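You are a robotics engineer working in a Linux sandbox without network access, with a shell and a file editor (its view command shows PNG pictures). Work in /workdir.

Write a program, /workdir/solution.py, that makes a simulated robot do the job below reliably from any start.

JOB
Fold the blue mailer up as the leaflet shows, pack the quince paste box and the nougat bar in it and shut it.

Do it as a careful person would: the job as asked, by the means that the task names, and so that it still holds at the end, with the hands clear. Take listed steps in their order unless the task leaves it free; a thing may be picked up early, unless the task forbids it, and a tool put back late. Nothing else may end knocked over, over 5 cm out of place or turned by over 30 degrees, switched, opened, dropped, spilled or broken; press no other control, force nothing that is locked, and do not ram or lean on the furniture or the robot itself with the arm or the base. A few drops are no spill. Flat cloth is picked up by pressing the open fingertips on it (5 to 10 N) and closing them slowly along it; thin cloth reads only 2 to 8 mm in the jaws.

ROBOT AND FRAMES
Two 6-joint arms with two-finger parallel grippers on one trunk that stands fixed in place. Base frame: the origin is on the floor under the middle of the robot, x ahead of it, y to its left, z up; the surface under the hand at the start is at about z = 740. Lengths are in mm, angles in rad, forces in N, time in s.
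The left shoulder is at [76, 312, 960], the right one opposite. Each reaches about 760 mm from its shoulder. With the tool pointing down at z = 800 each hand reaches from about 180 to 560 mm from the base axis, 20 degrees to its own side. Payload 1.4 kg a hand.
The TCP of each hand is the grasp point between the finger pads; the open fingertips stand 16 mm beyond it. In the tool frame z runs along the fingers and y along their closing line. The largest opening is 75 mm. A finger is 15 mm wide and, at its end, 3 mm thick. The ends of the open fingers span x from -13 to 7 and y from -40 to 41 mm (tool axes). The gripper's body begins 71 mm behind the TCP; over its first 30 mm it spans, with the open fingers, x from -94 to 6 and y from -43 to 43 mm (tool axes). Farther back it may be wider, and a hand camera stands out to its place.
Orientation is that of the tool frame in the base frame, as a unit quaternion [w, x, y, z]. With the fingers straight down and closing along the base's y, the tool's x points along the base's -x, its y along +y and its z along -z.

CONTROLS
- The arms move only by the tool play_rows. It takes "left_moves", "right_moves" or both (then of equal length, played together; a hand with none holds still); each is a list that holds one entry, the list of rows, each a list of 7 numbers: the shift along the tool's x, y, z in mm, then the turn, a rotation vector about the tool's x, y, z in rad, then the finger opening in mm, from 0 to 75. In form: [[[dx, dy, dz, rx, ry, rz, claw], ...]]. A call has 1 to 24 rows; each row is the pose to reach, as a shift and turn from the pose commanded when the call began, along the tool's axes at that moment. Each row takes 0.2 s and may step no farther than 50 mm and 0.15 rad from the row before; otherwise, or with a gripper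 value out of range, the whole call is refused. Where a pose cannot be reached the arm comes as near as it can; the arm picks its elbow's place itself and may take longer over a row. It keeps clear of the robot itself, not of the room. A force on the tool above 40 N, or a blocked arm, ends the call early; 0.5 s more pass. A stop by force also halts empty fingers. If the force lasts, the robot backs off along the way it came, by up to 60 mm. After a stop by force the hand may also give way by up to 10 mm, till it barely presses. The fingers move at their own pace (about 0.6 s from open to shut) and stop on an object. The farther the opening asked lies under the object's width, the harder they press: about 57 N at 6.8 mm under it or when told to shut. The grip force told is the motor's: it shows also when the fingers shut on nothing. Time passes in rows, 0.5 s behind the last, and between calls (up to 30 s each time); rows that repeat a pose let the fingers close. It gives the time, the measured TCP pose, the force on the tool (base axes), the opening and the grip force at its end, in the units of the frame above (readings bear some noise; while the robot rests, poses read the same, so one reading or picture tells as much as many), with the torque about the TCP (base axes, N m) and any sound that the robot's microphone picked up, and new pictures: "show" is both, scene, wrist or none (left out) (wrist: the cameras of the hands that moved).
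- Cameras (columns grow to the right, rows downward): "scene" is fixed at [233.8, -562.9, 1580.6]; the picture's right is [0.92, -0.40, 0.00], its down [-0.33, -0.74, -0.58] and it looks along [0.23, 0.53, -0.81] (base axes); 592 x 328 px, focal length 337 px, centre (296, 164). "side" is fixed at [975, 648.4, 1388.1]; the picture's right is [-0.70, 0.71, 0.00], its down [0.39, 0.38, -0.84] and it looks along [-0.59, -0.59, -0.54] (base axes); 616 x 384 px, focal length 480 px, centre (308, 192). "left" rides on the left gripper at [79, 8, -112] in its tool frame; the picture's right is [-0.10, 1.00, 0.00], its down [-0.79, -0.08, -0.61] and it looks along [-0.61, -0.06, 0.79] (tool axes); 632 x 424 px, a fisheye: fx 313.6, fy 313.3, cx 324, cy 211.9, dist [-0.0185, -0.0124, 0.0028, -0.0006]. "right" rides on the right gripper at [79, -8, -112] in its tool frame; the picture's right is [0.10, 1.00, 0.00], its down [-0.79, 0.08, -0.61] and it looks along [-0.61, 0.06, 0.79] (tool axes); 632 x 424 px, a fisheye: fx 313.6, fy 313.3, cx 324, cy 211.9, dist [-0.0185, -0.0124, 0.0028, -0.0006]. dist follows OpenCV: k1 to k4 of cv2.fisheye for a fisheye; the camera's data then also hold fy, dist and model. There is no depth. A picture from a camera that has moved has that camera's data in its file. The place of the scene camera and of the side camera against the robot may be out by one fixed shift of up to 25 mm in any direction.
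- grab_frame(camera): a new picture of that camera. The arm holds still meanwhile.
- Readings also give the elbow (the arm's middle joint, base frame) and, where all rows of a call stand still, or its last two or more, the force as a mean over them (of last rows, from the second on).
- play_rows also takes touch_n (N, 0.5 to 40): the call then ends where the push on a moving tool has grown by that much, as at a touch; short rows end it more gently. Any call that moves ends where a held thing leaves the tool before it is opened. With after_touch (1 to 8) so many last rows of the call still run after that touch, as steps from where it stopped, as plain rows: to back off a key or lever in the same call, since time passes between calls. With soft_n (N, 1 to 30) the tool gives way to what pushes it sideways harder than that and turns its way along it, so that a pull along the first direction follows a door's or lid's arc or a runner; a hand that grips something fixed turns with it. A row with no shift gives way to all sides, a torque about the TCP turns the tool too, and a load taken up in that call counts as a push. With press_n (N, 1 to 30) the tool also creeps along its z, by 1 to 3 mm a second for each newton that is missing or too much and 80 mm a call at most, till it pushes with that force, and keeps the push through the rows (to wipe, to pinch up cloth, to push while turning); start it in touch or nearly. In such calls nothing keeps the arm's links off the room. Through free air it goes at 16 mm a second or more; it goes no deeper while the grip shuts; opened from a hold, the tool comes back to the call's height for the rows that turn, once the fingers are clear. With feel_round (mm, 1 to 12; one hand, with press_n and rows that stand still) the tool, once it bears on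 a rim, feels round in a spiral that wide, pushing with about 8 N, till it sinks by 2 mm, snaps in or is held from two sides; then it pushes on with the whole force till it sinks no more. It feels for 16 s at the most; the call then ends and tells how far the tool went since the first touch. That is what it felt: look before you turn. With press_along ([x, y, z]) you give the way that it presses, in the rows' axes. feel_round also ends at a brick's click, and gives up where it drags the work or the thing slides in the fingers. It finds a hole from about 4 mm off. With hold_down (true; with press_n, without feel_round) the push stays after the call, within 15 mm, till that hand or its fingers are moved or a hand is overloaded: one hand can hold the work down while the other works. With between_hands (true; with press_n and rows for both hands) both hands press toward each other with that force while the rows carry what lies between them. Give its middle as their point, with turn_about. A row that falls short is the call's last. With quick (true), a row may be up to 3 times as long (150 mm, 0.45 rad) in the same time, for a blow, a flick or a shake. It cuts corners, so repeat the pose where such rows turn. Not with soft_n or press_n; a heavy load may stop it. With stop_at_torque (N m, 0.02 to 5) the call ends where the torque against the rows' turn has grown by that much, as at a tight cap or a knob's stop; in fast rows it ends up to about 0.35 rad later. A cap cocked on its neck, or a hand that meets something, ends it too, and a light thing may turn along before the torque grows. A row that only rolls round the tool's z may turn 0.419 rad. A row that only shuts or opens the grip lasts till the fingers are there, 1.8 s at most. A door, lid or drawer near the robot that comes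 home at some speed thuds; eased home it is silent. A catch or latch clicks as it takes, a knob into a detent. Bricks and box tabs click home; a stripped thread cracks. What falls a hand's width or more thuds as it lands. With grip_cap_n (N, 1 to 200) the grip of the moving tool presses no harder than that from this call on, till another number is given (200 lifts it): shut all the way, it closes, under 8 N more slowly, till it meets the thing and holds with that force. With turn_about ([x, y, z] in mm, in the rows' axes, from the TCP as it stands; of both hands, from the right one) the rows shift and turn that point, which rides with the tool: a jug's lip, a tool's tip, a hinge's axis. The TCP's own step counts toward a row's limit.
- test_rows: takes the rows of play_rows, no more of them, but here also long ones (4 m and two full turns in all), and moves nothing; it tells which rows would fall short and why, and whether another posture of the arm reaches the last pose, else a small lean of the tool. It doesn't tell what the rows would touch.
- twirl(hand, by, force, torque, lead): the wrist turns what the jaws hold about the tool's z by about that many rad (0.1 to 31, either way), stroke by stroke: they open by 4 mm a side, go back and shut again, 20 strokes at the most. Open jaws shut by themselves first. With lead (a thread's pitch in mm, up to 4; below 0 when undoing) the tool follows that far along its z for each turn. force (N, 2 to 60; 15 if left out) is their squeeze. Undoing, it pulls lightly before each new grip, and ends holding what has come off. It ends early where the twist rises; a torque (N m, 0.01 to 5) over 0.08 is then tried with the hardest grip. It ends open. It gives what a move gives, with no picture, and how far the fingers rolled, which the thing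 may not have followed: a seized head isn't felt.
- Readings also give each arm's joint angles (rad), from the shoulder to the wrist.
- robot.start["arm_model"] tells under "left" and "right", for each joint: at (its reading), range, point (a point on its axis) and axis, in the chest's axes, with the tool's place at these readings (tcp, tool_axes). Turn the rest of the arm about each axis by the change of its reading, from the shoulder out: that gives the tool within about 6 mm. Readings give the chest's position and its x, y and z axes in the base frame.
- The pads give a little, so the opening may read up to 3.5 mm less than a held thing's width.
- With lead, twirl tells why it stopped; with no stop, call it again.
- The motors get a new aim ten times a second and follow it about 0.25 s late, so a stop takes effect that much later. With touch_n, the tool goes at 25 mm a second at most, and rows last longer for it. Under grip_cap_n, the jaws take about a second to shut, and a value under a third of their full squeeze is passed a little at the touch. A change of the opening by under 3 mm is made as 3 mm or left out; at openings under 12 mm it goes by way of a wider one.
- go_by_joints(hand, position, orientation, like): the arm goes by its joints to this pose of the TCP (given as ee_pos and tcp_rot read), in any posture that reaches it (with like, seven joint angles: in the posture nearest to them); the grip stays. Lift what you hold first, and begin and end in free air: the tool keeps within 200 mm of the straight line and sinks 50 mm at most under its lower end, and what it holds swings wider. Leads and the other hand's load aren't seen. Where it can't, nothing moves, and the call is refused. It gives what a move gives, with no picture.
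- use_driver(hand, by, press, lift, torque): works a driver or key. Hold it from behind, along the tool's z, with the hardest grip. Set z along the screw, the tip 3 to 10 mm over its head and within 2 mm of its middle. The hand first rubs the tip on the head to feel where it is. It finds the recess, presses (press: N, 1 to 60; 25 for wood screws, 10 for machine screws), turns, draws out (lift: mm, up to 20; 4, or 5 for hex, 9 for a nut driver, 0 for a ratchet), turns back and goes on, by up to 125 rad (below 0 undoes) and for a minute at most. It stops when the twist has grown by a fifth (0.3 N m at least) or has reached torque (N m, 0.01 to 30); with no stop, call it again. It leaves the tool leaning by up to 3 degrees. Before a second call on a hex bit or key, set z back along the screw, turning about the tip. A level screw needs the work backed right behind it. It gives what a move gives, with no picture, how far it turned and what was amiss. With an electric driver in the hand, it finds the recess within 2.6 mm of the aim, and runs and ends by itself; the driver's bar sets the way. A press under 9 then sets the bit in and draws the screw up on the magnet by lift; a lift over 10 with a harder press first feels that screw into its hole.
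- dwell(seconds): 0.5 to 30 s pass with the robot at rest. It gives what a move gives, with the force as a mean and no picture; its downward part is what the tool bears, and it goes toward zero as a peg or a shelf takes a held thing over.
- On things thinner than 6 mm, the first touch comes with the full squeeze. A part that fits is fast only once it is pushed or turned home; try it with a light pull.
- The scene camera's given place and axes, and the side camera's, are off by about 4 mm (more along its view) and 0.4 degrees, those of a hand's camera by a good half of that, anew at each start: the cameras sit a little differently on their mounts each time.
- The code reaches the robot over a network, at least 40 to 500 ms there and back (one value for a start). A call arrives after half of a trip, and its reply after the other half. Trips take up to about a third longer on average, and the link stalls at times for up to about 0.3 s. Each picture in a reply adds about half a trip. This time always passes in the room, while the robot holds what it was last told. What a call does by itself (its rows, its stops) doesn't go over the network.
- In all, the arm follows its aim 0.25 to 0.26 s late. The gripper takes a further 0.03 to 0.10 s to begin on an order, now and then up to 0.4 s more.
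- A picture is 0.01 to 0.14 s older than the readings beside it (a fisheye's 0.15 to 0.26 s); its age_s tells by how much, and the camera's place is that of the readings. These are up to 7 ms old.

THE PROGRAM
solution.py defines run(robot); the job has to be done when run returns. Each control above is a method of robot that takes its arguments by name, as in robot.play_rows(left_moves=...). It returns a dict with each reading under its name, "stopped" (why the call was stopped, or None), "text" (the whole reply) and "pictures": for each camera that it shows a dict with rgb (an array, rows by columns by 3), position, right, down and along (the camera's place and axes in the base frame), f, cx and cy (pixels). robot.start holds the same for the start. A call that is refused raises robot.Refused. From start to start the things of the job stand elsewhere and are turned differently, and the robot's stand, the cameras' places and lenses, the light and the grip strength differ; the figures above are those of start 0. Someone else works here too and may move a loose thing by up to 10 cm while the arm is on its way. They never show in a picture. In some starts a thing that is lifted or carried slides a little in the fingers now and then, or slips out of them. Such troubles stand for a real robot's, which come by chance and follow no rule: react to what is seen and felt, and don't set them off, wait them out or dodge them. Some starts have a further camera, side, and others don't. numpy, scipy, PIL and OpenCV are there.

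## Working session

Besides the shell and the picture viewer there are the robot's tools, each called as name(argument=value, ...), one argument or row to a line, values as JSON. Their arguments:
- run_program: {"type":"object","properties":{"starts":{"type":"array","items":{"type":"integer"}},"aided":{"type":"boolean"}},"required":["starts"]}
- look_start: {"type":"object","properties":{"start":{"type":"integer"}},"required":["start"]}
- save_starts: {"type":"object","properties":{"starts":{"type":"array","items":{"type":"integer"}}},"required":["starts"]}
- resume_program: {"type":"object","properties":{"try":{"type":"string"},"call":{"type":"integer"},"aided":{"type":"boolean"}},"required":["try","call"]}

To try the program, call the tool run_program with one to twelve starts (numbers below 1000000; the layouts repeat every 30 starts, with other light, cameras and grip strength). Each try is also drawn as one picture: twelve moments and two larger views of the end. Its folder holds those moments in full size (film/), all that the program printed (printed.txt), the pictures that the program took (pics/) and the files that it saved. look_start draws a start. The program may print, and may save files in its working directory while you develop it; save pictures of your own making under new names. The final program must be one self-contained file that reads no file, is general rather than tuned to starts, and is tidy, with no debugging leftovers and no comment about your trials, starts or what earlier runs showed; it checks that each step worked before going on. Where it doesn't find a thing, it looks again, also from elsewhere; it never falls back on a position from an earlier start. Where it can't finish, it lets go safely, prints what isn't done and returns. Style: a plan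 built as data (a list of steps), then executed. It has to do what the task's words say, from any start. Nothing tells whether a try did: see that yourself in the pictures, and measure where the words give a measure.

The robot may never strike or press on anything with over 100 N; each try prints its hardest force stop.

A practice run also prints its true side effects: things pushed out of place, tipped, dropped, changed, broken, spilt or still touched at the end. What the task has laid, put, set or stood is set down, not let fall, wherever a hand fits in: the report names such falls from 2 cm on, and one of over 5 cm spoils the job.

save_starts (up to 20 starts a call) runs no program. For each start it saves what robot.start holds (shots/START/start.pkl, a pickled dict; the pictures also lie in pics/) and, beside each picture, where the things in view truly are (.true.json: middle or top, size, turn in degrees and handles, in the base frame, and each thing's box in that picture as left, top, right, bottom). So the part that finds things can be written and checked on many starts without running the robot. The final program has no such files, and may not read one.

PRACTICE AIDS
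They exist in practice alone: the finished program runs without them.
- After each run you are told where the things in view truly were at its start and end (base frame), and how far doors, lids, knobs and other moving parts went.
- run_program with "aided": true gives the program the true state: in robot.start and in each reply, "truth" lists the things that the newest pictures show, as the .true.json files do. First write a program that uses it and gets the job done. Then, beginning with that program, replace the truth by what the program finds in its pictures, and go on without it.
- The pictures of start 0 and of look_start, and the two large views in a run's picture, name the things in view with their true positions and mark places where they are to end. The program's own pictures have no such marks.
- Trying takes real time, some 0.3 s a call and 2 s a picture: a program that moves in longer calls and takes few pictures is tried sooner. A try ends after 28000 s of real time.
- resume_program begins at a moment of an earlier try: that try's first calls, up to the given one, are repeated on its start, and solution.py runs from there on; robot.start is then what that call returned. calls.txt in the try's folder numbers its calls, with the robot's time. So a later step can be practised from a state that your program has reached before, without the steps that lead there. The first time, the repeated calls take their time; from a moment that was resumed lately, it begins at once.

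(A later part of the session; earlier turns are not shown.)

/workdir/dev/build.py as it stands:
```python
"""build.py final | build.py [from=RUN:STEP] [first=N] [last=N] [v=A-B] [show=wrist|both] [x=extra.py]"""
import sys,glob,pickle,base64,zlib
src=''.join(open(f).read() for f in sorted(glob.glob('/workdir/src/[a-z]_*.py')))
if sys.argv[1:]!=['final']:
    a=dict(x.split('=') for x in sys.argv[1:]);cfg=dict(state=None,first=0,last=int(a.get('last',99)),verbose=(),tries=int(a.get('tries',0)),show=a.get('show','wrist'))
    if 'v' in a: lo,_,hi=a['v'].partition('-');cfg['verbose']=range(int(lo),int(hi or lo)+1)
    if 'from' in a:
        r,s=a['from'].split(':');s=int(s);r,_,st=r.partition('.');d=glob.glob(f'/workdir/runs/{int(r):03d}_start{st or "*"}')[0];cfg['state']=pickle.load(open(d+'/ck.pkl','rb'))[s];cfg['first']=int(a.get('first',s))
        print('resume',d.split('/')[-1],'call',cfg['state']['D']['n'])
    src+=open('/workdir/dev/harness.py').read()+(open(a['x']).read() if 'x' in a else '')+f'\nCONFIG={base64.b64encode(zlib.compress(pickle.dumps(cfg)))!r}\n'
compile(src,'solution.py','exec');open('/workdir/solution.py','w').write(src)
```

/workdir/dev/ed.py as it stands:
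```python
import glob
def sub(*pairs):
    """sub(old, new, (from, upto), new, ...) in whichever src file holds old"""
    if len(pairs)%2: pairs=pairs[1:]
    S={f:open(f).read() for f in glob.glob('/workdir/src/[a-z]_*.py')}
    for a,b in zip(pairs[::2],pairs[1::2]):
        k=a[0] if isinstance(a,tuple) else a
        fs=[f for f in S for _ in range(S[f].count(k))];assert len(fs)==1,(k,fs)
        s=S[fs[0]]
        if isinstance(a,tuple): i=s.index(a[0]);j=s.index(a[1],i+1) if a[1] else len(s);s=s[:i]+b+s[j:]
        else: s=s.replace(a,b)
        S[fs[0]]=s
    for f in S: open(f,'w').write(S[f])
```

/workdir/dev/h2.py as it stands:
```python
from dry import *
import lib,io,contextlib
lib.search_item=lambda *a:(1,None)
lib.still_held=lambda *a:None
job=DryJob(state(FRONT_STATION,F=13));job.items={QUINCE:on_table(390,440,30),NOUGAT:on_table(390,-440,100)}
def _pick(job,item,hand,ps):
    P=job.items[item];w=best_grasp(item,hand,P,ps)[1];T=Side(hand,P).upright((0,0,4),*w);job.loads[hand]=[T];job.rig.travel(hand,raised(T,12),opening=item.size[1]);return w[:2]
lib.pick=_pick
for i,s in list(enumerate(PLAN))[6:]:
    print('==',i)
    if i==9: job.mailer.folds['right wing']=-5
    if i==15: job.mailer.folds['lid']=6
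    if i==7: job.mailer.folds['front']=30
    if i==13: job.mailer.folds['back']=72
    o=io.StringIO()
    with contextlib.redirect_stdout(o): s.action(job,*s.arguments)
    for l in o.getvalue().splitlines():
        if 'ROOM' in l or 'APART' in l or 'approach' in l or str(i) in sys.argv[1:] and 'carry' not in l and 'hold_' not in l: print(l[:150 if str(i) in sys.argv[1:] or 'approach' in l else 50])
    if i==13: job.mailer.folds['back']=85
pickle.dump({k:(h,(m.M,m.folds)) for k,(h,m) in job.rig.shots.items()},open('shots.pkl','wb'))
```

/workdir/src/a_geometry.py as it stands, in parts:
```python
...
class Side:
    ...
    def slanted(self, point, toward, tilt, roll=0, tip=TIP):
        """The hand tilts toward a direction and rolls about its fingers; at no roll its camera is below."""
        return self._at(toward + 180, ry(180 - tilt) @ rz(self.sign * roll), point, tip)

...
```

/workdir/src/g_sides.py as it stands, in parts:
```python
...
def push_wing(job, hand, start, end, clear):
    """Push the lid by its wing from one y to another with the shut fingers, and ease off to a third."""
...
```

```bash
cd /workdir/dev; cat > t2.py <<'E'
from ed import sub
sub("def push_wing(job, hand, start, end, clear):","def push_wing(job, hand, toward, start, end, clear):",
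"slanted((x, y, 125), 0, 50)","slanted((x, y, 125), toward, 50)",
"push_wing(job, hand, 140, 48, 93)","push_wing(job, hand, 0, 140, 48, 93)",
"push_wing(job, hand, 15, 68, 35)","push_wing(job, hand, -25, 15, 76, 35)")
E
python3 t2.py; sed -i "s/if i==15: job.mailer.folds\['lid'\]=6/if i==14: job.mailer.folds['lid']=6/" h2.py; python3 h2.py 14 | grep -E "push_wing|right_lid|ROOM"; cat ../src/e_prepare.py
```

```text
50 fold_back:241 ROOM(6, 'r', 3)  of4
66 approach:38 ROOM(2, 'l', 12)  of14
67 hold_front:51 ROOM(2, 'l', 0)  of7
68 hold_front:53 ROOM(7, 'l', 0)  l:F/tip-31@0 of7
69 carry:75 ROOM(7, 'l', 0)  l:F/tip-31@10 of15
202 let_go:30 ROOM(3, 'r', 6)  of8
203 let_go:31 ROOM(5, 'r', 0)  of13
217 let_go:30 ROOM(3, 'l', 6)  of8
218 let_go:31 ROOM(5, 'l', 0)  of13
# ---------------------------------------------------------------- getting ready

PITCHES = range(-25, 41, 5)
MIDDLE = pose(None, (0, 60, 0))
LEAST_ELBOW_BEND = 1.1


def viewpoints(hand, M, count, seed):
    """Tool poses, as unlike as may be, from which a hand's camera sees the flat blank."""
    random, centre, poses = np.random.default_rng(seed), apply(M, (0, 50, 0)), []
    for _ in range(4000):
        x, y, z, *turns = random.uniform((-50, 280, 60, -180, 0, -180), (250, 540, 200, 180, 55, 180))
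        T = Side(hand, AHEAD).slanted((x, y, z), *turns)
        sight = apply(inv(T), centre) - (79, 0, -112)
        distance = np.linalg.norm(sight)
        in_view = distance < 450 and sight @ (-0.36, 0, 0.93) > cos(20) * distance
        if in_view and room(hand, T) > 12 and ik(hand, T)[0][2] > LEAST_ELBOW_BEND:
            poses.append(T)
    if len(poses) < count:
        raise Trouble('the blank is out of sight')
    joints = np.array([ik(hand, T)[0] for T in [HOME[hand]] + poses]) * (1.5, 1.5, 1.5, 1, 1, 0.6)
    chosen = [0]
    for _ in range(count):
        chosen.append(np.linalg.norm(joints[:, None] - joints[chosen], axis=2).min(1).argmax())
    return [poses[i - 1] for i in sorted(chosen[1:], key=lambda i: joints[i, 5])]


def calibrate(job, count):
    """Find the flat blank, and measure the arms' errors on it."""
    job.go_home(*HANDS)
    views = [job.rig.view(camera) for camera in ('scene', *HANDS)]
    job.mailer = search_mailer(views, dict.fromkeys(PANELS, 0.0), (430, 0, 0), 350, 180)
    sightings, places = len(job.sightings), len(job.sighted_at)
    job.sighted_at.append(spot(job.mailer.M))
    for hand in HANDS:
        good = int(job.sight_blank(hand))
        for T in viewpoints(hand, job.mailer.M, count, sightings):
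            job.rig.travel(hand, T)
            good += job.sight_blank(hand)
        job.go_home(hand)
        if good < 0.55 * (count + 1):
            del job.sightings[sightings:], job.sighted_at[places:]
            raise Trouble('the pictures of the blank do not agree')


def find_items(job):
    views = job.survey()
    for item in (QUINCE, NOUGAT):
        job.find_item(item, views)


def on_item(item, hand, P, heading, pitch, lean=0):
    """Fingers either side of the middle of an item that lies at P."""
    return Side(hand, P).upright((0, 0, 4 + 0.4 * item.size[1] * abs(sin(lean))), heading, pitch, lean)


def best_grasp(item, hand, P, pitches=PITCHES):
    """The best way to take an item that lies at P: its merit, and the hand's heading, pitch and lean."""
    def merit(way):
        T = on_item(item, hand, P, *way)
        return min(room(hand, T), room(hand, drawn_back(T, 50)), 10) - 0.1 * abs(way[1]) - 0.5 * abs(way[2]), way

    return max(map(merit, product((0, 180), pitches, (0, -7, 7, -13, 13))))


def nearer_hand(P):
    return 'left' if P[1, 3] > 0 else 'right'


def draw_nearer(job, item):
    """Hook a fingertip behind an item that lies too far off, and pull it closer."""
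    P = job.items.pop(item)
    hand = nearer_hand(P)
    x, y, _ = P[:3, 3] - foot(hand)
    side = Side(hand, on_table(*P[:2, 3], np.degrees(np.arctan2(-x, y))))
    skew = spot(P)[2] - spot(side.M)[2]
    behind = 35 + min(item.size[0] / (abs(sin(skew)) + 1e-6), item.size[1] / (abs(cos(skew)) + 1e-6)) / 2
    hook = max((side.slanted((0, behind, 8), -90, tilt, roll) for tilt in range(25, 56, 5) for roll in (-80, -40, 0, 40, 80)),
               key=lambda T: min(room(hand, T), room(hand, raised(T, 45)), 10) - T[2, 2])
    end = pose(None, side.vector(0, -120, 0)) @ hook
    job.rig.travel(hand, raised(end, 80), raised(hook, 45), opening=0)
    job.rig.move(hand, Way(hook, pace=8), end, Way(raised(end, 80), pace=20))
    job.go_home(hand)


def pick(job, item, hand, pitches=PITCHES):
    """Take an item off the table. Gives the hand's heading and pitch on it."""
    rig, arm = job.rig, job.arms[hand]

    def grasp(P):
        return on_item(item, hand, P, *best_grasp(item, hand, P, pitches)[1])

    for height in (100, 50, 50, 50):
        before = job.items[item]
        rig.travel(hand, drawn_back(grasp(before), height), opening=OPEN)
        if not job.spot_item(item, [rig.view(hand)], spot(before), 130):
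            raise Trouble(f'the {item.name} is no longer where it was')
        if height < 100 and max(gap(grasp(before), grasp(job.items[item]))) < 6:
            break
    P = job.items.pop(item)
    T, (heading, pitch, lean) = grasp(P), best_grasp(item, hand, P, pitches)[1]
    rig.move(hand, raised(T, 28), Way(opening=item.size[1] + 20 if lean else OPEN))
    rig.settle(hand)
    rig.move(hand, Way(T, pace=6), Way())
    rig.move(hand, Way(opening=0, rows=8), squeeze=8)
    if abs(arm.opening - item.size[1]) > 6:
        raise Trouble(f'the fingers missed the {item.name}')
    job.loads[hand] = [T]
    rig.move(hand, Way(raised(T, 12), pace=5))
    return heading, pitch


def carry_item(job, item, hand, *poses):
    job.rig.travel(hand, *poses)
    job.loads[hand] += poses
    if abs(job.arms[hand].opening - item.size[1]) > 6:
        del job.loads[hand]
        raise Trouble(f'the {item.name} slipped out of the fingers')


def put_down(job, hand, T, gap_aside=9):
    """Lower the hand's load to a pose, open a little, and rise."""
    job.rig.move(hand, Way(raised(T, 12), pace=10), Way(raised(T, -1), pace=4), Way())
    del job.loads[hand]
    job.rig.move(hand, Way(opening=job.arms[hand].opening + gap_aside, rows=5), Way(raised(T, 85), pace=15))


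def set_aside(job, item):
    """Move an item out of the mailer's way, to where its hand easily takes it again."""
    hand = nearer_hand(job.find_item(item))
    for _ in range(3):
        if best_grasp(item, hand, job.items[item])[0] > 0 or job.items[item][0, 3] < 400:
            break
        draw_nearer(job, item)
        job.find_item(item)
    held = on_item(item, hand, pose(), *pick(job, item, hand))
    blank = apply(job.mailer.M, BLANK.faces)

    def merit(P):
        clear = min([np.linalg.norm(blank - P[:3, 3], axis=1).min()] + [gap(P, other)[0] - 50 for other in job.items.values()])
        return (min(clear, 110) / 2 + min(room(hand, P @ held), 20)
                - np.linalg.norm(P[:2, 3] - (390, -SIGN[hand] * 440)) / 20 - gap(P @ held, job.arms[hand].goal)[1] / 100)

    place = max((on_table(x, -SIGN[hand] * y, yaw) for x in (350, 390, 450, 510) for y in (440, 500)
                 for yaw in range(0, 360, 30)), key=merit)
    T = place @ held
    carry_item(job, item, hand, raised(job.arms[hand].goal, 15), raised(T, 27))
    put_down(job, hand, T, 14)
    if not job.spot_item(item, [job.rig.view(hand)], spot(place), 30):
        raise Trouble(f'the {item.name} is not where it was put')
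    job.go_home(hand)


def plan_drag(M, end, swing):
    """A stroke that takes the blank's middle to a spot and turns it by up to swing: its stages and the hands' poses."""
    now = spot(M @ MIDDLE)

    def option(part, skew, shift):
        stages = [on_table(*(now[:2] + (end - now)[:2] * min(2 * share, 1)), now[2] + part * swing * share) @ inv(MIDDLE)
                  for share in np.linspace(0, 1, 13)]
        paths, merits = {}, [6]
        for hand in HANDS:
            point = (0, 20, CARD) + M[:3, :3].T @ rz(skew - part * swing / 2) @ (shift, -115 * SIGN[hand], 0)
            on_origin = Side(hand, pose(AHEAD[:3, :3])).upright((0, 0, 0), 165, 32, 0, TIP_CORNER)
            paths[hand] = [pose(None, apply(stage, point)) @ on_origin for stage in stages]
            merits += [room(hand, T) for T in [raised(paths[hand][0], 25)] + paths[hand][::3]]
            merits += [-20] * int((BLANK.panel_at(point + 20 * BALL) < 0).sum() > 1)
        return min(merits) + 3 * part - abs(skew) / 20 - abs(shift) / 50, stages, paths

    return max((option(*way) for way in product((1, 0.5, 0), (0, -15, 15), (0, -30, 30))), key=lambda way: way[0])[1:]


def lay_out(job, station):
    """Turn and slide the flat blank to its station under two fingertips."""
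    rig = job.rig
    for _ in range(10):
        job.look()
        now, end = spot(job.mailer.M @ MIDDLE), spot(on_table(*station) @ MIDDLE)
        swing = wrapped(end[2] - now[2])
        if abs(swing) < 4.5 and np.linalg.norm(end[:2] - now[:2]) < 14:
            return
        if abs(swing) > 65:
            end[0] = station[0]
        stages, paths = plan_drag(job.mailer.M, end, np.clip(1.2 * swing + np.clip(swing, -1, 1), -75, 75))
        stroke = {}
        for hand, poses in paths.items():
            pulls = [4.2 * way / (np.linalg.norm(way) + 1e-6) for way in np.diff(poses, axis=0)[:, :3, 3]]
            stroke[hand] = [Way(poses[0], pace=5), Way(push=down(8))]
            stroke[hand] += [Way(T, push=down(8) + pull, pace=100, rows=3) for T, pull in zip(poses[1:], pulls)]
        rig.move_all({hand: job.arms[hand].route(raised(poses[0], 25)) for hand, poses in paths.items()})
        if job.look() < 20:
            rig.move_all(stroke)
            rig.move_all({hand: [Way(arm.T, push=FREE), Way(raised(arm.T, 40), pace=10)] for hand, arm in job.arms.items()})
            job.mailer.M = stages[-2]
        job.go_home(*HANDS)
    raise Trouble('the blank does not come to its station')
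```

```bash
cd /workdir; cat src/b_vision.py
```

```text
# ---------------------------------------------------------------- seeing

def ramp(value, zero, one):
    return np.clip((value - zero) / (one - zero), 0, 1)


def camera_pose(picture):
    axes = np.array([picture['right'], picture['down'], picture['along']]).T
    return pose(Rotation.from_matrix(axes).as_matrix(), picture['position'])


class View:
    """A picture with its lens, the pose T of its camera, and maps of what is card and what is background."""

    def __init__(self, picture, T):
        self.T, self.nearest = T, 0
        self.f = np.array([picture['f'], picture.get('fy', picture['f'])], float)
        self.c = np.array([picture['cx'], picture['cy']], float) - 0.5
        self.dist = picture['dist'] if picture.get('model') == 'fisheye' else None
        self.rgb = np.asarray(picture['rgb'], np.float32)
        tint = self.rgb[..., 2] - self.rgb[..., 0]
        blue = ramp(tint / (self.rgb.sum(-1) + 30), 0.08, 0.2)
        self.layers = np.dstack([tint, blue, (1 - blue) * ramp(self.rgb[..., 0] - tint, 80, 120)])

    def radius(self, angle):
        if self.dist is None:
            return np.tan(np.minimum(angle, 1.5))
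        angle = np.minimum(angle, 1.6)
        return angle * np.polyval([*self.dist[::-1], 1], angle ** 2)

    def project(self, points, T=None):
        p = apply(inv(self.T if T is None else T), points)
        r = np.maximum(np.linalg.norm(p[..., :2], axis=-1, keepdims=True), 1e-9)
        return p[..., :2] / r * self.radius(np.arctan2(r, p[..., 2:])) * self.f + self.c

    def rays(self, pixels):
        d = (pixels - self.c) / self.f
        r = np.maximum(np.linalg.norm(d, axis=-1, keepdims=True), 1e-9)
        angles = np.linspace(0, 1.5, 400)
        angle = np.interp(r, self.radius(angles), angles)
        return np.concatenate([d / r * np.sin(angle), np.cos(angle)], -1) @ self.T[:3, :3].T


def sample(image, pixels):
    if not pixels.size:
        return np.zeros(pixels.shape[:-1] + image.shape[2:], np.float32)
    return cv2.remap(image, pixels.astype(np.float32), None, cv2.INTER_LINEAR)


def grid(xs, ys, z):
    return np.stack(np.broadcast_arrays(xs[:, None], ys[None, :], z), -1)


class Blank:
    """The flat blank as a map of panel numbers, and points along the panels' rims and on their faces."""
    HALF = 320

    def __init__(self):
        self.map = np.full((4 * self.HALF, 4 * self.HALF), -1, np.int32)
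        rim = []
        for number, (*_, outline) in enumerate(PANELS.values()):
            corners = np.array(outline, float)
            cv2.fillPoly(self.map, [np.round(2 * (corners + self.HALF)).astype(np.int32)], number)
            for a, b in zip(corners, np.roll(corners, -1, 0)):
                length = np.linalg.norm(b - a)
                way, count = (b - a) / length, int(length // 6)
                rim += [(number, *(a + (b - a) * (i + 0.5) / count), CARD / 2, way[1], -way[0], 0) for i in range(count)]
        rim = np.array(rim)
        self.panel, self.point, self.normal = rim[:, 0].astype(int), rim[:, 1:4], rim[:, 4:]
        self.cut = self.panel_at(self.point + self.normal) < 0
        faces = grid(np.arange(-225.0, 230, 15), np.arange(-115.0, 295, 15), CARD).reshape(-1, 3)
        self.faces = faces[self.panel_at(faces) >= 0]

    def panel_at(self, points):
        cell = np.clip(np.round(2 * (points[..., :2] + self.HALF)), 0, len(self.map) - 1).astype(int)
        return self.map[cell[..., 1], cell[..., 0]]

    def depth(self, frames, eye, rays, level=CARD / 2):
        """How far each ray from the eye goes before it meets card, at a level within its thickness."""
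        starts = np.einsum('pji,pj->pi', frames[:, :3, :3], eye - frames[:, :3, 3])[:, None]
        ways = rays @ frames[:, :3, :3]
        lengths = (level - starts[..., 2]) / (ways[..., 2] + 1e-12)
        met = self.panel_at(starts + ways * lengths[..., None]) == np.arange(len(frames))[:, None]
        return np.where(met & (lengths > 0), lengths, np.inf).min(0)


BLANK = Blank()


def placed(frames, panels, points):
    return np.einsum('nij,nj->ni', frames[panels, :3, :3], points) + frames[panels, :3, 3]


@dataclass
class Edges:
    """Rim points found in a view: their panels, places on the flat blank, pixels and normals in the picture."""
    panel: np.ndarray
    point: np.ndarray
    pixel: np.ndarray
    normal: np.ndarray
    offset: np.ndarray
    missing: np.ndarray

    def errors(self, view, frames, T):
        return ((view.project(placed(frames, self.panel, self.point), T) - self.pixel) * self.normal).sum(1)


def expected_edges(view, frames):
    """The rim points that a view should show: as outline against the background, or as brown strip against card."""
    eye, axes = view.T[:3, 3], frames[BLANK.panel, :3, :3]
    middle = placed(frames, BLANK.panel, BLANK.point)
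    outward, face = np.einsum('nij,nj->ni', axes, BLANK.normal), axes[:, :, 2]
    pixel = view.project(middle)
    normal = (view.project(middle + np.cross(face, outward)) - pixel)[:, ::-1] * [1, -1]
    normal *= np.sign((normal * (view.project(middle + outward) - pixel)).sum(1, keepdims=True))
    normal /= np.linalg.norm(normal, axis=1, keepdims=True) + 1e-9
    rise = ((view.project(middle + face * CARD / 2) - pixel) * normal).sum(1)
    brown = BLANK.cut & (((eye - middle) * outward).sum(1) > 0)
    point = BLANK.point + np.outer(np.sign(rise) * ~brown, [0, 0, CARD / 2])
    pixel = pixel + normal * (abs(rise) * ~brown)[:, None]
    flank = np.minimum(abs(rise) * brown, 5) + 2
    inside, outside = (np.isfinite(BLANK.depth(frames, eye, view.rays(pixel + way * normal * (flank + 1)[:, None])))
                       for way in (-1, 1))
    sight = placed(frames, BLANK.panel, point) + 0.4 * outward - eye
    distance = np.linalg.norm(sight, axis=1)
    shown = np.minimum(*(BLANK.depth(frames, eye, sight / distance[:, None], z) for z in (0, CARD))) > distance - 2
    shown &= distance > view.nearest
    shown &= inside & (~outside | (flank > 2.6)) & ((pixel > 4) & (pixel < np.array(view.rgb.shape[1::-1]) - 5)).all(1)
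    return BLANK.panel[shown], point[shown], pixel[shown], normal[shown], flank[shown], outside[shown]


def find_edges(view, frames, reach):
    """Look for each expected rim point within so many pixels across its edge."""
    panel, point, pixel, normal, flank, strip = expected_edges(view, frames)
    offsets = np.arange(-reach, reach + 0.1, 0.5 if reach < 8 else 1)

    def across(shifts):
        return sample(view.layers, pixel[:, None] + shifts[..., None] * normal[:, None])

    inner, middle, outer = (across(offsets + way * flank[:, None]) for way in (-1, 0, 1))
    sides = np.minimum(inner[..., 0], outer[..., 0])
    strength = inner[..., 1] * np.where(strip[:, None], outer[..., 1] * (sides - middle[..., 0]) / (abs(sides) + 15),
                                        outer[..., 2] * (inner[..., 0] - outer[..., 0]) / (abs(inner[..., 0]) + 15))
    best = np.argmax(np.minimum(strength, 1) * (1 - 0.4 * abs(offsets) / reach), 1)
    found = strength[np.arange(len(best)), best] > 0.45
    window = np.outer(2 * flank, np.linspace(-1, 1, 17))
    tint = across(offsets[best, None] + window)[..., 0]
    high, low = tint[:, :9].max(1, keepdims=True), tint.min(1, keepdims=True) - 1e-3
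    dip = ramp(tint, 0.75 * high + 0.25 * low, 0.25 * high + 0.75 * low)
    offset = offsets[best] + np.where(strip, (dip * window).sum(1) / (dip.sum(1) + 1e-6), (8.5 - dip.sum(1)) * flank / 4)
    plain = np.minimum(np.minimum(inner, outer), middle)[:, len(offsets) // 2, 1:].max(1) > 0.5
    return Edges(panel[found], point[found], (pixel + offset[:, None] * normal)[found], normal[found], offset[found],
                 panel[plain & ~found])


def agreement(views, mailer, reach):
    """A score for how well the views bear out a state of the mailer. Panels that claim the same edge share it."""
    frames, score = mailer.frames(), 0
    for view in views:
        edges = find_edges(view, frames, reach)
        rivals = (cdist(edges.pixel, edges.pixel) < 4) & (edges.panel[:, None] != edges.panel)
        score += (1 / (1 + (edges.offset / reach) ** 2) / (1 + rivals.any(1))).sum() - 0.7 * len(edges.missing)
    return score


def solve(errors, x, spreads, noise, outlier):
    """One robust Gauss-Newton step from x, for unknowns with normal priors. Gives them and their covariance."""
    start = errors(x)
    slopes = np.array([errors(x + step) - start for step in np.diag(spreads) * 1e-3]).T * 1e3
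    x = x / spreads
    start = start - slopes @ x
    for width in outlier * np.array([4, 2, 1, 1, 1]):
        weighted = slopes.T / (1 + ((start + slopes @ x) / width) ** 2) / noise ** 2
        covariance = np.linalg.inv(weighted @ slopes + np.eye(len(x)))
        x = -covariance @ weighted @ start
    return x * spreads, covariance * np.outer(spreads, spreads)


def fit_camera(view, mailer, reaches):
    """Move a view's camera till the mailer's edges fit. Gives the covariance of its twist and the edges."""
    frames, given, x = mailer.frames(), view.T, np.zeros(6)
    for reach in reaches:
        edges = find_edges(view, frames, reach)
        x, covariance = solve(lambda x: edges.errors(view, frames, given @ untwist(x)), x,
                              np.repeat([20, 0.07], 3), max(1.2, reach / 3), max(0.6, reach / 6))
        view.T = given @ untwist(x)
    return covariance, edges


def fit_mailer(views, mailer, creases, reaches):
    """Adjust the mailer's place and the named creases till its edges fit."""
    count = 3 + len(creases)
    spreads = np.r_[20, 20, 10, np.full(len(creases), 5), np.full(3 * len(views), 0.002)]

    def changed(x):
        folds = {name: mailer.folds[name] + change for name, change in zip(creases, x[3:])}
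        return Mailer(on_table(*(spot(mailer.M) + x[:3])), {**mailer.folds, **folds})

    def errors(x):
        frames = changed(x).frames()
        return np.concatenate([e.errors(view, frames, view.T @ pose(turn(wobble)))
                               for view, e, wobble in zip(views, found, x[count:].reshape(-1, 3))])

    best = np.zeros(len(spreads))
    for reach in reaches:
        found = [find_edges(view, changed(best).frames(), reach) for view in views]
        best = solve(errors, best, spreads, max(1.6, reach / 2), max(0.8, reach / 4))[0]
    return changed(best)


def scan_crease(views, mailer, name, low, high):
    """Try the angles of one crease, and keep the one that fits best."""
    now = mailer.folds[name]
    angles = [now, *np.arange(low, high + 1, 2.5 if name in ('back', 'lid') else 5)]
    best = max(angles, key=lambda a: agreement(views, mailer.folded({name: a}), 3) - 0.02 * abs(a - now))
    return mailer.folded({name: best})


def search_mailer(views, folds, near, span, swing):
    """The place, within span and swing of a spot, where most of the mailer falls on blue."""
    cell, rim = 5, 62
    points = placed(Mailer(np.eye(4), folds).frames(), BLANK.panel_at(BLANK.faces), BLANK.faces)
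    levels = np.round((points[:, 2] - CARD) / 10).astype(int)
    size = 2 * int(span / cell) + 1
    steps = cell * np.arange(-(size // 2) - rim, size // 2 + rim + 1.0)
    maps = {level: sum(sample(0.3 * view.layers[..., 1] - view.layers[..., 2],
                              view.project(grid(near[0] + steps, near[1] + steps, TABLE + CARD + 10.0 * level)))
                       for view in views) for level in set(levels)}
    places = []
    for yaw in near[2] + np.arange(-swing, swing + 1, 2):
        cells = np.round((points @ rz(yaw).T)[:, :2] / cell).astype(int) + rim
        score = sum(maps[level][i:i + size, j:j + size] for (i, j), level in zip(cells, levels))
        i, j = np.unravel_index(score.argmax(), score.shape)
        places.append((score[i, j], near[0] + steps[i + rim], near[1] + steps[j + rim], yaw))
    return Mailer(on_table(*max(places)[1:]), dict(folds))


def colours(view):
    """Maps of what in a view has the table's colour, is orange, or is pale."""
    red, green, blue = np.moveaxis(cv2.GaussianBlur(view.rgb, (0, 0), 0.8) + 10, -1, 0)
    warmth, paleness, lit = np.log(red / green), np.log(blue / green), ramp(red, 75, 95)
    yellow = (lit > 0.5) & (warmth > -0.05) & (warmth < 0.33) & (paleness < -0.45)
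    usual = np.median([warmth[yellow], paleness[yellow]], axis=1) if yellow.any() else (0.15, -0.8)
    orange = lit * ramp(warmth - usual[0], 0.14, 0.28)
    pale = lit * (1 - orange) * ramp(paleness / usual[1], 0.7, 0.5)
    return np.dstack([lit - orange - pale, orange, pale])


def search_item(view, item, near, span, cell, floor=TABLE):
    """The best match for an item within span of a spot: its score (1 at best) and its pose."""
    length, width, height = item.size
    steps = np.arange(-span - 90.0, span + 91, cell)
    cells = grid(near[0] + steps, near[1] + steps, floor + height)
    table, orange, pale, blue = np.moveaxis(sample(np.dstack([colours(view), view.layers[..., 1]]), view.project(cells)), -1, 0)
    eye = view.T[:3, 3] - (near[0], near[1], floor)
    side_face = eye * height / eye[2] * (span < 200)
    offsets = cell * np.arange(-(90 // cell), 90 // cell + 1)
    matches = []
    for yaw in np.arange(0, 180, cell * 1.5):
        beyond = [(abs((grid(offsets, offsets, 0) - share * side_face) @ rz(yaw))[..., :2] - (length / 2, width / 2)).max(2)
                  for share in (0, 0.5, 1)]
        core, beyond = ramp(beyond[0], -6, -10), np.min(beyond, 0)
        within = ramp(beyond, cell / 2, -cell / 2)
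        score = sum(cv2.filter2D(layer, -1, part / part.sum()) / 3 for part, layer in (
            (core, pale - table - blue),
            (within - core, (orange if item.orange else pale - orange) - table - blue),
            (ramp(beyond, 16, 12) - within, table + blue - orange - pale)))
        score = np.where(np.outer(abs(steps) <= span, abs(steps) <= span), score, -1)
        i, j = np.unravel_index(score.argmax(), score.shape)
        matches.append((score[i, j], *cells[i, j, :2], yaw))
    return max(matches)[0], on_table(*max(matches)[1:])
```

```bash
cd /workdir/dev; python3 build.py final; rm -rf ../src_069; cp -r ../src ../src_069; python3 -m pyflakes ../solution.py 2>&1 | head; grep -n "print(" ../solution.py; wc ../solution.py
```

```text
python3.13: No module named pyflakes
1714:        print(f'{name}: {trouble}')
1736:            print('Not done: ' + '; '.join(step.name for step in PLAN[number:]))
 1737 10010 79485 ../solution.py
```

run_program(
  starts=[120,123,127,130,133,135,136,137,141,143],
  aided=false,
)

```text
start 120: the program ran to its end; ended at 1894 s after 908 calls; force stops 0; side effects: none; picture: runs/069_start120/film.png
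truly, at the start (base frame, mm): blue mailer middle [450.0, 55.0, 741.0], turned -170.0 degrees; quince paste box middle [434.0, 243.0, 749.0], turned -12.0 degrees; blue mailer inside top [451.0, 51.0, 743.0], turned -170.0 degrees; nougat bar middle [367.0, -322.0, 748.0], turned 44.0 degrees; blue mailer right front ear middle [315.0, 121.0, 741.0], turned to -0.0 degrees (shut 90.0, open 0.0); blue mailer front wall middle [434.0, 144.0, 741.0], turned to 0.0 degrees (shut 90.0, open 0.0); blue mailer right inner wall middle [254.0, 20.0, 741.0], turned to 0.0 degrees (shut 90.0, open 0.0); blue mailer right back ear middle [347.0, -54.0, 741.0], turned to 0.0 degrees (shut 90.0, open 0.0); blue mailer right wall top middle [288.0, 26.0, 741.0], turned to 0.0 degrees (shut 90.0, open 0.0); blue mailer right outer wall middle [322.0, 32.0, 741.0], turned to -0.0 degrees (shut 90.0, open 0.0); blue mailer right lid wing middle [373.0, -142.0, 741.0], turned to 0.0 degrees (shut 90.0, open 0.0); blue mailer left front ear middle [554.0, 164.0, 741.0], turned to -0.0 degrees (shut 90.0, open 0.0); blue mailer back wall middle [466.0, -34.0, 741.0], turned to -0.0 degrees (shut 90.0, open 0.0); blue mailer lid middle [482.0, -122.0, 741.0], turned to -0.0 degrees (shut 90.0, open 0.0); blue mailer left outer wall middle [578.0, 78.0, 741.0], turned to -0.0 degrees (shut 90.0, open 0.0); blue mailer left wall top middle [612.0, 84.0, 741.0], turned to 0.0 degrees (shut 90.0, open 0.0)
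truly, at the end (base frame, mm): blue mailer middle [444.0, 12.0, 741.0], turned -51.0 degrees; quince paste box middle [443.0, 24.0, 752.0], turned -52.0 degrees; blue mailer inside top [447.0, 15.0, 743.0], turned -51.0 degrees; nougat bar middle [462.0, 13.0, 770.0], turned 129.0 degrees; blue mailer left wall top middle [384.0, 86.0, 805.0], turned to 82.3 degrees (shut 90.0, open 0.0); blue mailer left back ear middle [409.0, 107.0, 771.0], turned to 89.5 degrees (shut 90.0, open 0.0); blue mailer left outer wall middle [382.0, 89.0, 773.0], turned to 89.6 degrees (shut 90.0, open 0.0); blue mailer left lid wing middle [391.0, 79.0, 779.0], turned to 93.7 degrees (shut 90.0, open 0.0); blue mailer left inner wall middle [386.0, 83.0, 774.0], turned to 97.0 degrees (shut 90.0, open 0.0); blue mailer left front ear middle [358.0, 66.0, 772.0], turned to 89.5 degrees (shut 90.0, open 0.0); blue mailer right front ear middle [478.0, -83.0, 772.0], turned to 89.5 degrees (shut 90.0, open 0.0); blue mailer right wall top middle [503.0, -62.0, 805.0], turned to 80.9 degrees (shut 90.0, open 0.0); blue mailer front wall middle [397.0, -25.0, 773.0], turned to 89.3 degrees (shut 90.0, open 0.0); blue mailer lid middle [444.0, 13.0, 802.0], turned to 91.5 degrees (shut 90.0, open 0.0); blue mailer tuck flap middle [400.0, -23.0, 772.0], turned to 88.1 degrees (shut 90.0, open 0.0); blue mailer right lid wing middle [499.0, -55.0, 779.0], turned to 89.1 degrees (shut 90.0, open 0.0)
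truly, parts that move: blue mailer right front ear turns from 90 (shut) to 0 (open) degrees: -0 at the start, -27.8 to 155.4 on the way, 89.5 at the end; blue mailer front wall turns from 90 (shut) to 0 (open) degrees: 0 at the start, 0 to 148.3 on the way, 89.3 at the end; blue mailer right inner wall turns from 90 (shut) to 0 (open) degrees: 0 at the start, 0 to 100 on the way, 98.4 at the end; blue mailer right back ear turns from 90 (shut) to 0 (open) degrees: 0 at the start, -21.5 to 153.9 on the way, 89.5 at the end; blue mailer right wall top turns from 90 (shut) to 0 (open) degrees: 0 at the start, 0 to 98.5 on the way, 80.9 at the end; blue mailer right outer wall turns from 90 (shut) to 0 (open) degrees: -0 at the start, -0 to 90.4 on the way, 89.6 at the end; blue mailer right lid wing turns from 90 (shut) to 0 (open) degrees: 0 at the start, -25.6 to 149.7 on the way, 89.1 at the end; blue mailer left front ear turns from 90 (shut) to 0 (open) degrees: -0 at the start, -27.8 to 157.8 on the way, 89.5 at the end
pack the nougat bar: the nougat bar slipped out of the fingers
pack the nougat bar: the nougat bar slipped out of the fingers

start 123: the program ran to its end; ended at 1709 s after 825 calls; force stops 0; side effects: none; picture: runs/069_start123/film.png
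truly, at the start (base frame, mm): blue mailer middle [446.0, 126.0, 741.0], turned -119.0 degrees; quince paste box middle [703.0, 348.0, 749.0], turned 107.0 degrees; blue mailer inside top [449.0, 124.0, 743.0], turned -119.0 degrees; nougat bar middle [488.0, -286.0, 748.0], turned 19.0 degrees; blue mailer left front ear middle [426.0, 275.0, 741.0], turned to -0.0 degrees (shut 90.0, open 0.0); blue mailer front wall middle [367.0, 169.0, 741.0], turned to 0.0 degrees (shut 90.0, open 0.0); blue mailer left outer wall middle [508.0, 240.0, 741.0], turned to -0.0 degrees (shut 90.0, open 0.0); blue mailer left wall top middle [525.0, 271.0, 741.0], turned to 0.0 degrees (shut 90.0, open 0.0); blue mailer left inner wall middle [541.0, 301.0, 741.0], turned to 0.0 degrees (shut 90.0, open 0.0); blue mailer right front ear middle [309.0, 63.0, 741.0], turned to -0.0 degrees (shut 90.0, open 0.0); blue mailer left back ear middle [582.0, 190.0, 741.0], turned to 0.0 degrees (shut 90.0, open 0.0); blue mailer back wall middle [525.0, 83.0, 741.0], turned to -0.0 degrees (shut 90.0, open 0.0); blue mailer right outer wall middle [383.0, 12.0, 741.0], turned to -0.0 degrees (shut 90.0, open 0.0); blue mailer right wall top middle [367.0, -19.0, 741.0], turned to 0.0 degrees (shut 90.0, open 0.0); blue mailer right back ear middle [466.0, -23.0, 741.0], turned to 0.0 degrees (shut 90.0, open 0.0); blue mailer right inner wall middle [350.0, -49.0, 741.0], turned to 0.0 degrees (shut 90.0, open 0.0)
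truly, at the end (base frame, mm): blue mailer middle [455.0, 1.0, 741.0], turned -51.0 degrees; quince paste box middle [453.0, 16.0, 752.0], turned -54.0 degrees; blue mailer inside top [458.0, 3.0, 743.0], turned -51.0 degrees; nougat bar middle [466.0, -9.0, 770.0], turned 127.0 degrees; blue mailer left wall top middle [396.0, 75.0, 805.0], turned to 81.7 degrees (shut 90.0, open 0.0); blue mailer left back ear middle [421.0, 95.0, 771.0], turned to 89.5 degrees (shut 90.0, open 0.0); blue mailer left outer wall middle [394.0, 78.0, 773.0], turned to 89.6 degrees (shut 90.0, open 0.0); blue mailer left inner wall middle [398.0, 72.0, 774.0], turned to 97.6 degrees (shut 90.0, open 0.0); blue mailer left lid wing middle [404.0, 67.0, 779.0], turned to 97.2 degrees (shut 90.0, open 0.0); blue mailer left front ear middle [370.0, 54.0, 772.0], turned to 89.5 degrees (shut 90.0, open 0.0); blue mailer right front ear middle [489.0, -94.0, 772.0], turned to 89.5 degrees (shut 90.0, open 0.0); blue mailer right wall top middle [515.0, -74.0, 805.0], turned to 80.6 degrees (shut 90.0, open 0.0); blue mailer front wall middle [409.0, -36.0, 773.0], turned to 89.3 degrees (shut 90.0, open 0.0); blue mailer tuck flap middle [411.0, -34.0, 772.0], turned to 88.1 degrees (shut 90.0, open 0.0); blue mailer lid middle [456.0, 1.0, 802.0], turned to 91.5 degrees (shut 90.0, open 0.0); blue mailer right lid wing middle [511.0, -67.0, 779.0], turned to 89.1 degrees (shut 90.0, open 0.0)
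truly, parts that move: blue mailer left front ear turns from 90 (shut) to 0 (open) degrees: -0 at the start, -27.8 to 155.9 on the way, 89.5 at the end; blue mailer front wall turns from 90 (shut) to 0 (open) degrees: 0 at the start, 0 to 148.3 on the way, 89.3 at the end; blue mailer left outer wall turns from 90 (shut) to 0 (open) degrees: -0 at the start, -0 to 90.5 on the way, 89.6 at the end; blue mailer left wall top turns from 90 (shut) to 0 (open) degrees: 0 at the start, 0 to 99.3 on the way, 81.7 at the end; blue mailer left inner wall turns from 90 (shut) to 0 (open) degrees: 0 at the start, 0 to 108.2 on the way, 97.6 at the end; blue mailer right front ear turns from 90 (shut) to 0 (open) degrees: -0 at the start, -27.8 to 154.8 on the way, 89.5 at the end; blue mailer left back ear turns from 90 (shut) to 0 (open) degrees: 0 at the start, -21.5 to 158.9 on the way, 89.5 at the end; blue mailer back wall turns from 90 (shut) to 0 (open) degrees: -0 at the start, -0.1 to 145.3 on the way, 90.8 at the end

start 127: the program ran to its end; ended at 1660 s after 866 calls; force stops 0; side effects: none; picture: runs/069_start127/film.png
truly, at the start (base frame, mm): blue mailer middle [460.0, 19.0, 741.0], turned -123.0 degrees; quince paste box middle [420.0, 352.0, 749.0], turned 16.0 degrees; blue mailer inside top [463.0, 17.0, 743.0], turned -123.0 degrees; nougat bar middle [326.0, -270.0, 748.0], turned -24.0 degrees; blue mailer right inner wall middle [352.0, -149.0, 741.0], turned to 0.0 degrees (shut 90.0, open 0.0); blue mailer right wall top middle [371.0, -120.0, 741.0], turned to 0.0 degrees (shut 90.0, open 0.0); blue mailer right outer wall middle [390.0, -91.0, 741.0], turned to -0.0 degrees (shut 90.0, open 0.0); blue mailer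 left front ear middle [451.0, 169.0, 741.0], turned to -0.0 degrees (shut 90.0, open 0.0); blue mailer right back ear middle [469.0, -131.0, 741.0], turned to 0.0 degrees (shut 90.0, open 0.0); blue mailer front wall middle [384.0, 68.0, 741.0], turned to 0.0 degrees (shut 90.0, open 0.0); blue mailer right front ear middle [319.0, -35.0, 741.0], turned to -0.0 degrees (shut 90.0, open 0.0); blue mailer left outer wall middle [531.0, 128.0, 741.0], turned to -0.0 degrees (shut 90.0, open 0.0); blue mailer right lid wing middle [552.0, -172.0, 741.0], turned to 0.0 degrees (shut 90.0, open 0.0); blue mailer left wall top middle [550.0, 157.0, 741.0], turned to 0.0 degrees (shut 90.0, open 0.0); blue mailer left inner wall middle [568.0, 186.0, 741.0], turned to 0.0 degrees (shut 90.0, open 0.0); blue mailer back wall middle [536.0, -30.0, 741.0], turned to -0.0 degrees (shut 90.0, open 0.0)
truly, at the end (base frame, mm): blue mailer middle [467.0, 8.0, 741.0], turned -51.0 degrees; quince paste box middle [464.0, 20.0, 752.0], turned -53.0 degrees; blue mailer inside top [471.0, 11.0, 743.0], turned -51.0 degrees; blue mailer left wall top middle [408.0, 82.0, 805.0], turned to 82.3 degrees (shut 90.0, open 0.0); blue mailer left back ear middle [433.0, 102.0, 771.0], turned to 89.5 degrees (shut 90.0, open 0.0); blue mailer left outer wall middle [406.0, 85.0, 773.0], turned to 89.6 degrees (shut 90.0, open 0.0); blue mailer left lid wing middle [415.0, 75.0, 779.0], turned to 94.2 degrees (shut 90.0, open 0.0); blue mailer left inner wall middle [410.0, 79.0, 774.0], turned to 97.0 degrees (shut 90.0, open 0.0); blue mailer left front ear middle [382.0, 62.0, 772.0], turned to 89.5 degrees (shut 90.0, open 0.0); blue mailer right front ear middle [501.0, -87.0, 772.0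], turned to 89.5 degrees (shut 90.0, open 0.0); blue mailer right wall top middle [527.0, -66.0, 805.0], turned to 81.0 degrees (shut 90.0, open 0.0); blue mailer front wall middle [421.0, -29.0, 773.0], turned to 89.3 degrees (shut 90.0, open 0.0); blue mailer tuck flap middle [424.0, -27.0, 772.0], turned to 88.3 degrees (shut 90.0, open 0.0); blue mailer right lid wing middle [522.0, -59.0, 779.0], turned to 91.8 degrees (shut 90.0, open 0.0); blue mailer right outer wall middle [529.0, -69.0, 773.0], turned to 89.6 degrees (shut 90.0, open 0.0); blue mailer right inner wall middle [525.0, -63.0, 775.0], turned to 98.3 degrees (shut 90.0, open 0.0)
truly, parts that move: blue mailer right inner wall turns from 90 (shut) to 0 (open) degrees: 0 at the start, 0 to 106.8 on the way, 98.3 at the end; blue mailer right wall top turns from 90 (shut) to 0 (open) degrees: 0 at the start, 0 to 98.5 on the way, 81 at the end; blue mailer right outer wall turns from 90 (shut) to 0 (open) degrees: -0 at the start, -0 to 90.4 on the way, 89.6 at the end; blue mailer left front ear turns from 90 (shut) to 0 (open) degrees: -0 at the start, -27.8 to 160 on the way, 89.5 at the end; blue mailer right back ear turns from 90 (shut) to 0 (open) degrees: 0 at the start, -18.4 to 152 on the way, 89.5 at the end; blue mailer front wall turns from 90 (shut) to 0 (open) degrees: 0 at the start, 0 to 148 on the way, 89.3 at the end; blue mailer right front ear turns from 90 (shut) to 0 (open) degrees: -0 at the start, -27.8 to 156.4 on the way, 89.5 at the end; blue mailer left outer wall turns from 90 (shut) to 0 (open) degrees: -0 at the start, -0 to 90.5 on the way, 89.6 at the end
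pack the quince paste box: the quince paste box slipped out of the fingers

start 130: the program ran to its end; ended at 1678 s after 798 calls; force stops 0; side effects: none; picture: runs/069_start130/film.png
truly, at the start (base frame, mm): blue mailer middle [440.0, 145.0, 741.0], turned 167.0 degrees; quince paste box middle [231.0, 300.0, 749.0], turned -24.0 degrees; blue mailer inside top [439.0, 141.0, 743.0], turned 167.0 degrees; nougat bar middle [402.0, -313.0, 748.0], turned -32.0 degrees; blue mailer right front ear middle [342.0, 259.0, 741.0], turned to -0.0 degrees (shut 90.0, open 0.0); blue mailer right outer wall middle [313.0, 174.0, 741.0], turned to -0.0 degrees (shut 90.0, open 0.0); blue mailer right wall top middle [279.0, 182.0, 741.0], turned to 0.0 degrees (shut 90.0, open 0.0); blue mailer tuck flap middle [380.0, -113.0, 741.0], turned to -0.0 degrees (shut 90.0, open 0.0); blue mailer right lid wing middle [292.0, -6.0, 741.0], turned to 0.0 degrees (shut 90.0, open 0.0); blue mailer lid middle [400.0, -30.0, 741.0], turned to -0.0 degrees (shut 90.0, open 0.0); blue mailer right inner wall middle [246.0, 190.0, 741.0], turned to 0.0 degrees (shut 90.0, open 0.0); blue mailer front wall middle [460.0, 233.0, 741.0], turned to 0.0 degrees (shut 90.0, open 0.0); blue mailer right back ear middle [302.0, 85.0, 741.0], turned to 0.0 degrees (shut 90.0, open 0.0); blue mailer back wall middle [419.0, 57.0, 741.0], turned to -0.0 degrees (shut 90.0, open 0.0); blue mailer left lid wing middle [507.0, -55.0, 741.0], turned to 0.0 degrees (shut 90.0, open 0.0); blue mailer left back ear middle [538.0, 31.0, 741.0], turned to 0.0 degrees (shut 90.0, open 0.0)
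truly, at the end (base frame, mm): blue mailer middle [448.0, 16.0, 741.0], turned -51.0 degrees; quince paste box middle [451.0, 28.0, 752.0], turned -53.0 degrees; blue mailer inside top [451.0, 19.0, 743.0], turned -51.0 degrees; blue mailer left wall top middle [388.0, 90.0, 805.0], turned to 82.2 degrees (shut 90.0, open 0.0); blue mailer left back ear middle [413.0, 110.0, 771.0], turned to 89.5 degrees (shut 90.0, open 0.0); blue mailer left outer wall middle [386.0, 93.0, 773.0], turned to 89.6 degrees (shut 90.0, open 0.0); blue mailer left inner wall middle [391.0, 87.0, 774.0], turned to 97.0 degrees (shut 90.0, open 0.0); blue mailer left front ear middle [363.0, 69.0, 772.0], turned to 89.5 degrees (shut 90.0, open 0.0); blue mailer right front ear middle [482.0, -79.0, 772.0], turned to 89.5 degrees (shut 90.0, open 0.0); blue mailer right wall top middle [508.0, -58.0, 805.0], turned to 80.8 degrees (shut 90.0, open 0.0); blue mailer lid middle [449.0, 17.0, 802.0], turned to 91.4 degrees (shut 90.0, open 0.0); blue mailer front wall middle [402.0, -21.0, 773.0], turned to 89.3 degrees (shut 90.0, open 0.0); blue mailer tuck flap middle [405.0, -19.0, 772.0], turned to 88.2 degrees (shut 90.0, open 0.0); blue mailer right lid wing middle [502.0, -49.0, 779.0], turned to 94.5 degrees (shut 90.0, open 0.0); blue mailer right outer wall middle [510.0, -60.0, 773.0], turned to 89.6 degrees (shut 90.0, open 0.0); blue mailer right inner wall middle [506.0, -55.0, 775.0], turned to 98.4 degrees (shut 90.0, open 0.0)
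truly, parts that move: blue mailer right front ear turns from 90 (shut) to 0 (open) degrees: -0 at the start, -27.8 to 155.3 on the way, 89.5 at the end; blue mailer right outer wall turns from 90 (shut) to 0 (open) degrees: -0 at the start, -0 to 90.4 on the way, 89.6 at the end; blue mailer right wall top turns from 90 (shut) to 0 (open) degrees: 0 at the start, 0 to 98.3 on the way, 80.8 at the end; blue mailer tuck flap turns from 90 (shut) to 0 (open) degrees: -0 at the start, -0 to 112.5 on the way, 88.2 at the end; blue mailer right lid wing turns from 90 (shut) to 0 (open) degrees: 0 at the start, -26.7 to 158.5 on the way, 94.5 at the end; blue mailer lid turns from 90 (shut) to 0 (open) degrees: -0 at the start, -0.1 to 91.4 on the way, 91.4 at the end; blue mailer right inner wall turns from 90 (shut) to 0 (open) degrees: 0 at the start, 0 to 109.1 on the way, 98.4 at the end; blue mailer front wall turns from 90 (shut) to 0 (open) degrees: 0 at the start, 0 to 148.3 on the way, 89.3 at the end

start 133: the program ran to its end; ended at 1535 s after 798 calls; force stops 0; side effects: none; picture: runs/069_start133/film.png
truly, at the start (base frame, mm): blue mailer middle [440.0, -37.0, 741.0], turned -93.0 degrees; quince paste box middle [431.0, 290.0, 749.0], turned 40.0 degrees; blue mailer inside top [444.0, -37.0, 743.0], turned -93.0 degrees; nougat bar middle [467.0, -312.0, 748.0], turned 39.0 degrees; blue mailer left front ear middle [357.0, 89.0, 741.0], turned to -0.0 degrees (shut 90.0, open 0.0); blue mailer left outer wall middle [447.0, 93.0, 741.0], turned to -0.0 degrees (shut 90.0, open 0.0); blue mailer left wall top middle [449.0, 128.0, 741.0], turned to 0.0 degrees (shut 90.0, open 0.0); blue mailer front wall middle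 [350.0, -32.0, 741.0], turned to 0.0 degrees (shut 90.0, open 0.0); blue mailer left inner wall middle [451.0, 162.0, 741.0], turned to 0.0 degrees (shut 90.0, open 0.0); blue mailer left back ear middle [535.0, 79.0, 741.0], turned to 0.0 degrees (shut 90.0, open 0.0); blue mailer back wall middle [530.0, -42.0, 741.0], turned to -0.0 degrees (shut 90.0, open 0.0); blue mailer right front ear middle [344.0, -153.0, 741.0], turned to -0.0 degrees (shut 90.0, open 0.0); blue mailer right outer wall middle [433.0, -167.0, 741.0], turned to -0.0 degrees (shut 90.0, open 0.0); blue mailer left lid wing middle [626.0, 63.0, 741.0], turned to 0.0 degrees (shut 90.0, open 0.0); blue mailer right wall top middle [431.0, -201.0, 741.0], turned to 0.0 degrees (shut 90.0, open 0.0); blue mailer right back ear middle [522.0, -163.0, 741.0], turned to 0.0 degrees (shut 90.0, open 0.0)
truly, at the end (base frame, mm): blue mailer middle [437.0, 1.0, 741.0], turned -54.0 degrees; quince paste box middle [437.0, 7.0, 752.0], turned -57.0 degrees; blue mailer inside top [441.0, 3.0, 743.0], turned -54.0 degrees; nougat bar middle [456.0, -6.0, 770.0], turned 124.0 degrees; blue mailer left wall top middle [382.0, 78.0, 805.0], turned to 82.0 degrees (shut 90.0, open 0.0); blue mailer left back ear middle [408.0, 97.0, 771.0], turned to 89.5 degrees (shut 90.0, open 0.0); blue mailer left outer wall middle [380.0, 81.0, 773.0], turned to 89.6 degrees (shut 90.0, open 0.0); blue mailer left lid wing middle [387.0, 72.0, 779.0], turned to 89.6 degrees (shut 90.0, open 0.0); blue mailer left inner wall middle [384.0, 75.0, 774.0], turned to 97.3 degrees (shut 90.0, open 0.0); blue mailer left front ear middle [355.0, 59.0, 772.0], turned to 89.5 degrees (shut 90.0, open 0.0); blue mailer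 right wall top middle [493.0, -77.0, 805.0], turned to 80.8 degrees (shut 90.0, open 0.0); blue mailer right front ear middle [466.0, -96.0, 772.0], turned to 89.5 degrees (shut 90.0, open 0.0); blue mailer front wall middle [389.0, -34.0, 773.0], turned to 89.3 degrees (shut 90.0, open 0.0); blue mailer tuck flap middle [392.0, -32.0, 772.0], turned to 88.1 degrees (shut 90.0, open 0.0); blue mailer right lid wing middle [489.0, -70.0, 779.0], turned to 89.1 degrees (shut 90.0, open 0.0); blue mailer right outer wall middle [495.0, -80.0, 773.0], turned to 89.6 degrees (shut 90.0, open 0.0)
truly, parts that move: blue mailer left front ear turns from 90 (shut) to 0 (open) degrees: -0 at the start, -27.8 to 155.4 on the way, 89.5 at the end; blue mailer left outer wall turns from 90 (shut) to 0 (open) degrees: -0 at the start, -0 to 90.5 on the way, 89.6 at the end; blue mailer left wall top turns from 90 (shut) to 0 (open) degrees: 0 at the start, 0 to 99.2 on the way, 82 at the end; blue mailer front wall turns from 90 (shut) to 0 (open) degrees: 0 at the start, 0 to 148.3 on the way, 89.3 at the end; blue mailer left inner wall turns from 90 (shut) to 0 (open) degrees: 0 at the start, 0 to 109.7 on the way, 97.3 at the end; blue mailer left back ear turns from 90 (shut) to 0 (open) degrees: 0 at the start, -21.7 to 158.4 on the way, 89.5 at the end; blue mailer back wall turns from 90 (shut) to 0 (open) degrees: -0 at the start, -0 to 145.4 on the way, 90.8 at the end; blue mailer right front ear turns from 90 (shut) to 0 (open) degrees: -0 at the start, -27.8 to 156.8 on the way, 89.5 at the end

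start 135: the program ran to its end; ended at 1664 s after 811 calls; force stops 0; side effects: none; picture: runs/069_start135/film.png
truly, at the start (base frame, mm): blue mailer middle [357.0, -80.0, 741.0], turned 29.0 degrees; quince paste box middle [548.0, 297.0, 749.0], turned 90.0 degrees; blue mailer inside top [355.0, -77.0, 743.0], turned 29.0 degrees; nougat bar middle [489.0, -389.0, 748.0], turned 1.0 degrees; blue mailer left outer wall middle [242.0, -143.0, 741.0], turned to -0.0 degrees (shut 90.0, open 0.0); blue mailer left front ear middle [293.0, -217.0, 741.0], turned to -0.0 degrees (shut 90.0, open 0.0); blue mailer left wall top middle [212.0, -159.0, 741.0], turned to -0.0 degrees (shut 90.0, open 0.0); blue mailer front wall middle [400.0, -159.0, 741.0], turned to 0.0 degrees (shut 90.0, open 0.0); blue mailer left inner wall middle [182.0, -176.0, 741.0], turned to -0.0 degrees (shut 90.0, open 0.0); blue mailer left back ear middle [207.0, -60.0, 741.0], turned to 0.0 degrees (shut 90.0, open 0.0); blue mailer back wall middle [313.0, -1.0, 741.0], turned to -0.0 degrees (shut 90.0, open 0.0); blue mailer left lid wing middle [173.0, 25.0, 741.0], turned to 0.0 degrees (shut 90.0, open 0.0); blue mailer right front ear middle [506.0, -100.0, 741.0], turned to -0.0 degrees (shut 90.0, open 0.0); blue mailer right outer wall middle [471.0, -18.0, 741.0], turned to -0.0 degrees (shut 90.0, open 0.0); blue mailer lid middle [270.0, 77.0, 741.0], turned to -0.0 degrees (shut 90.0, open 0.0); blue mailer right back ear middle [420.0, 56.0, 741.0], turned to 0.0 degrees (shut 90.0, open 0.0)
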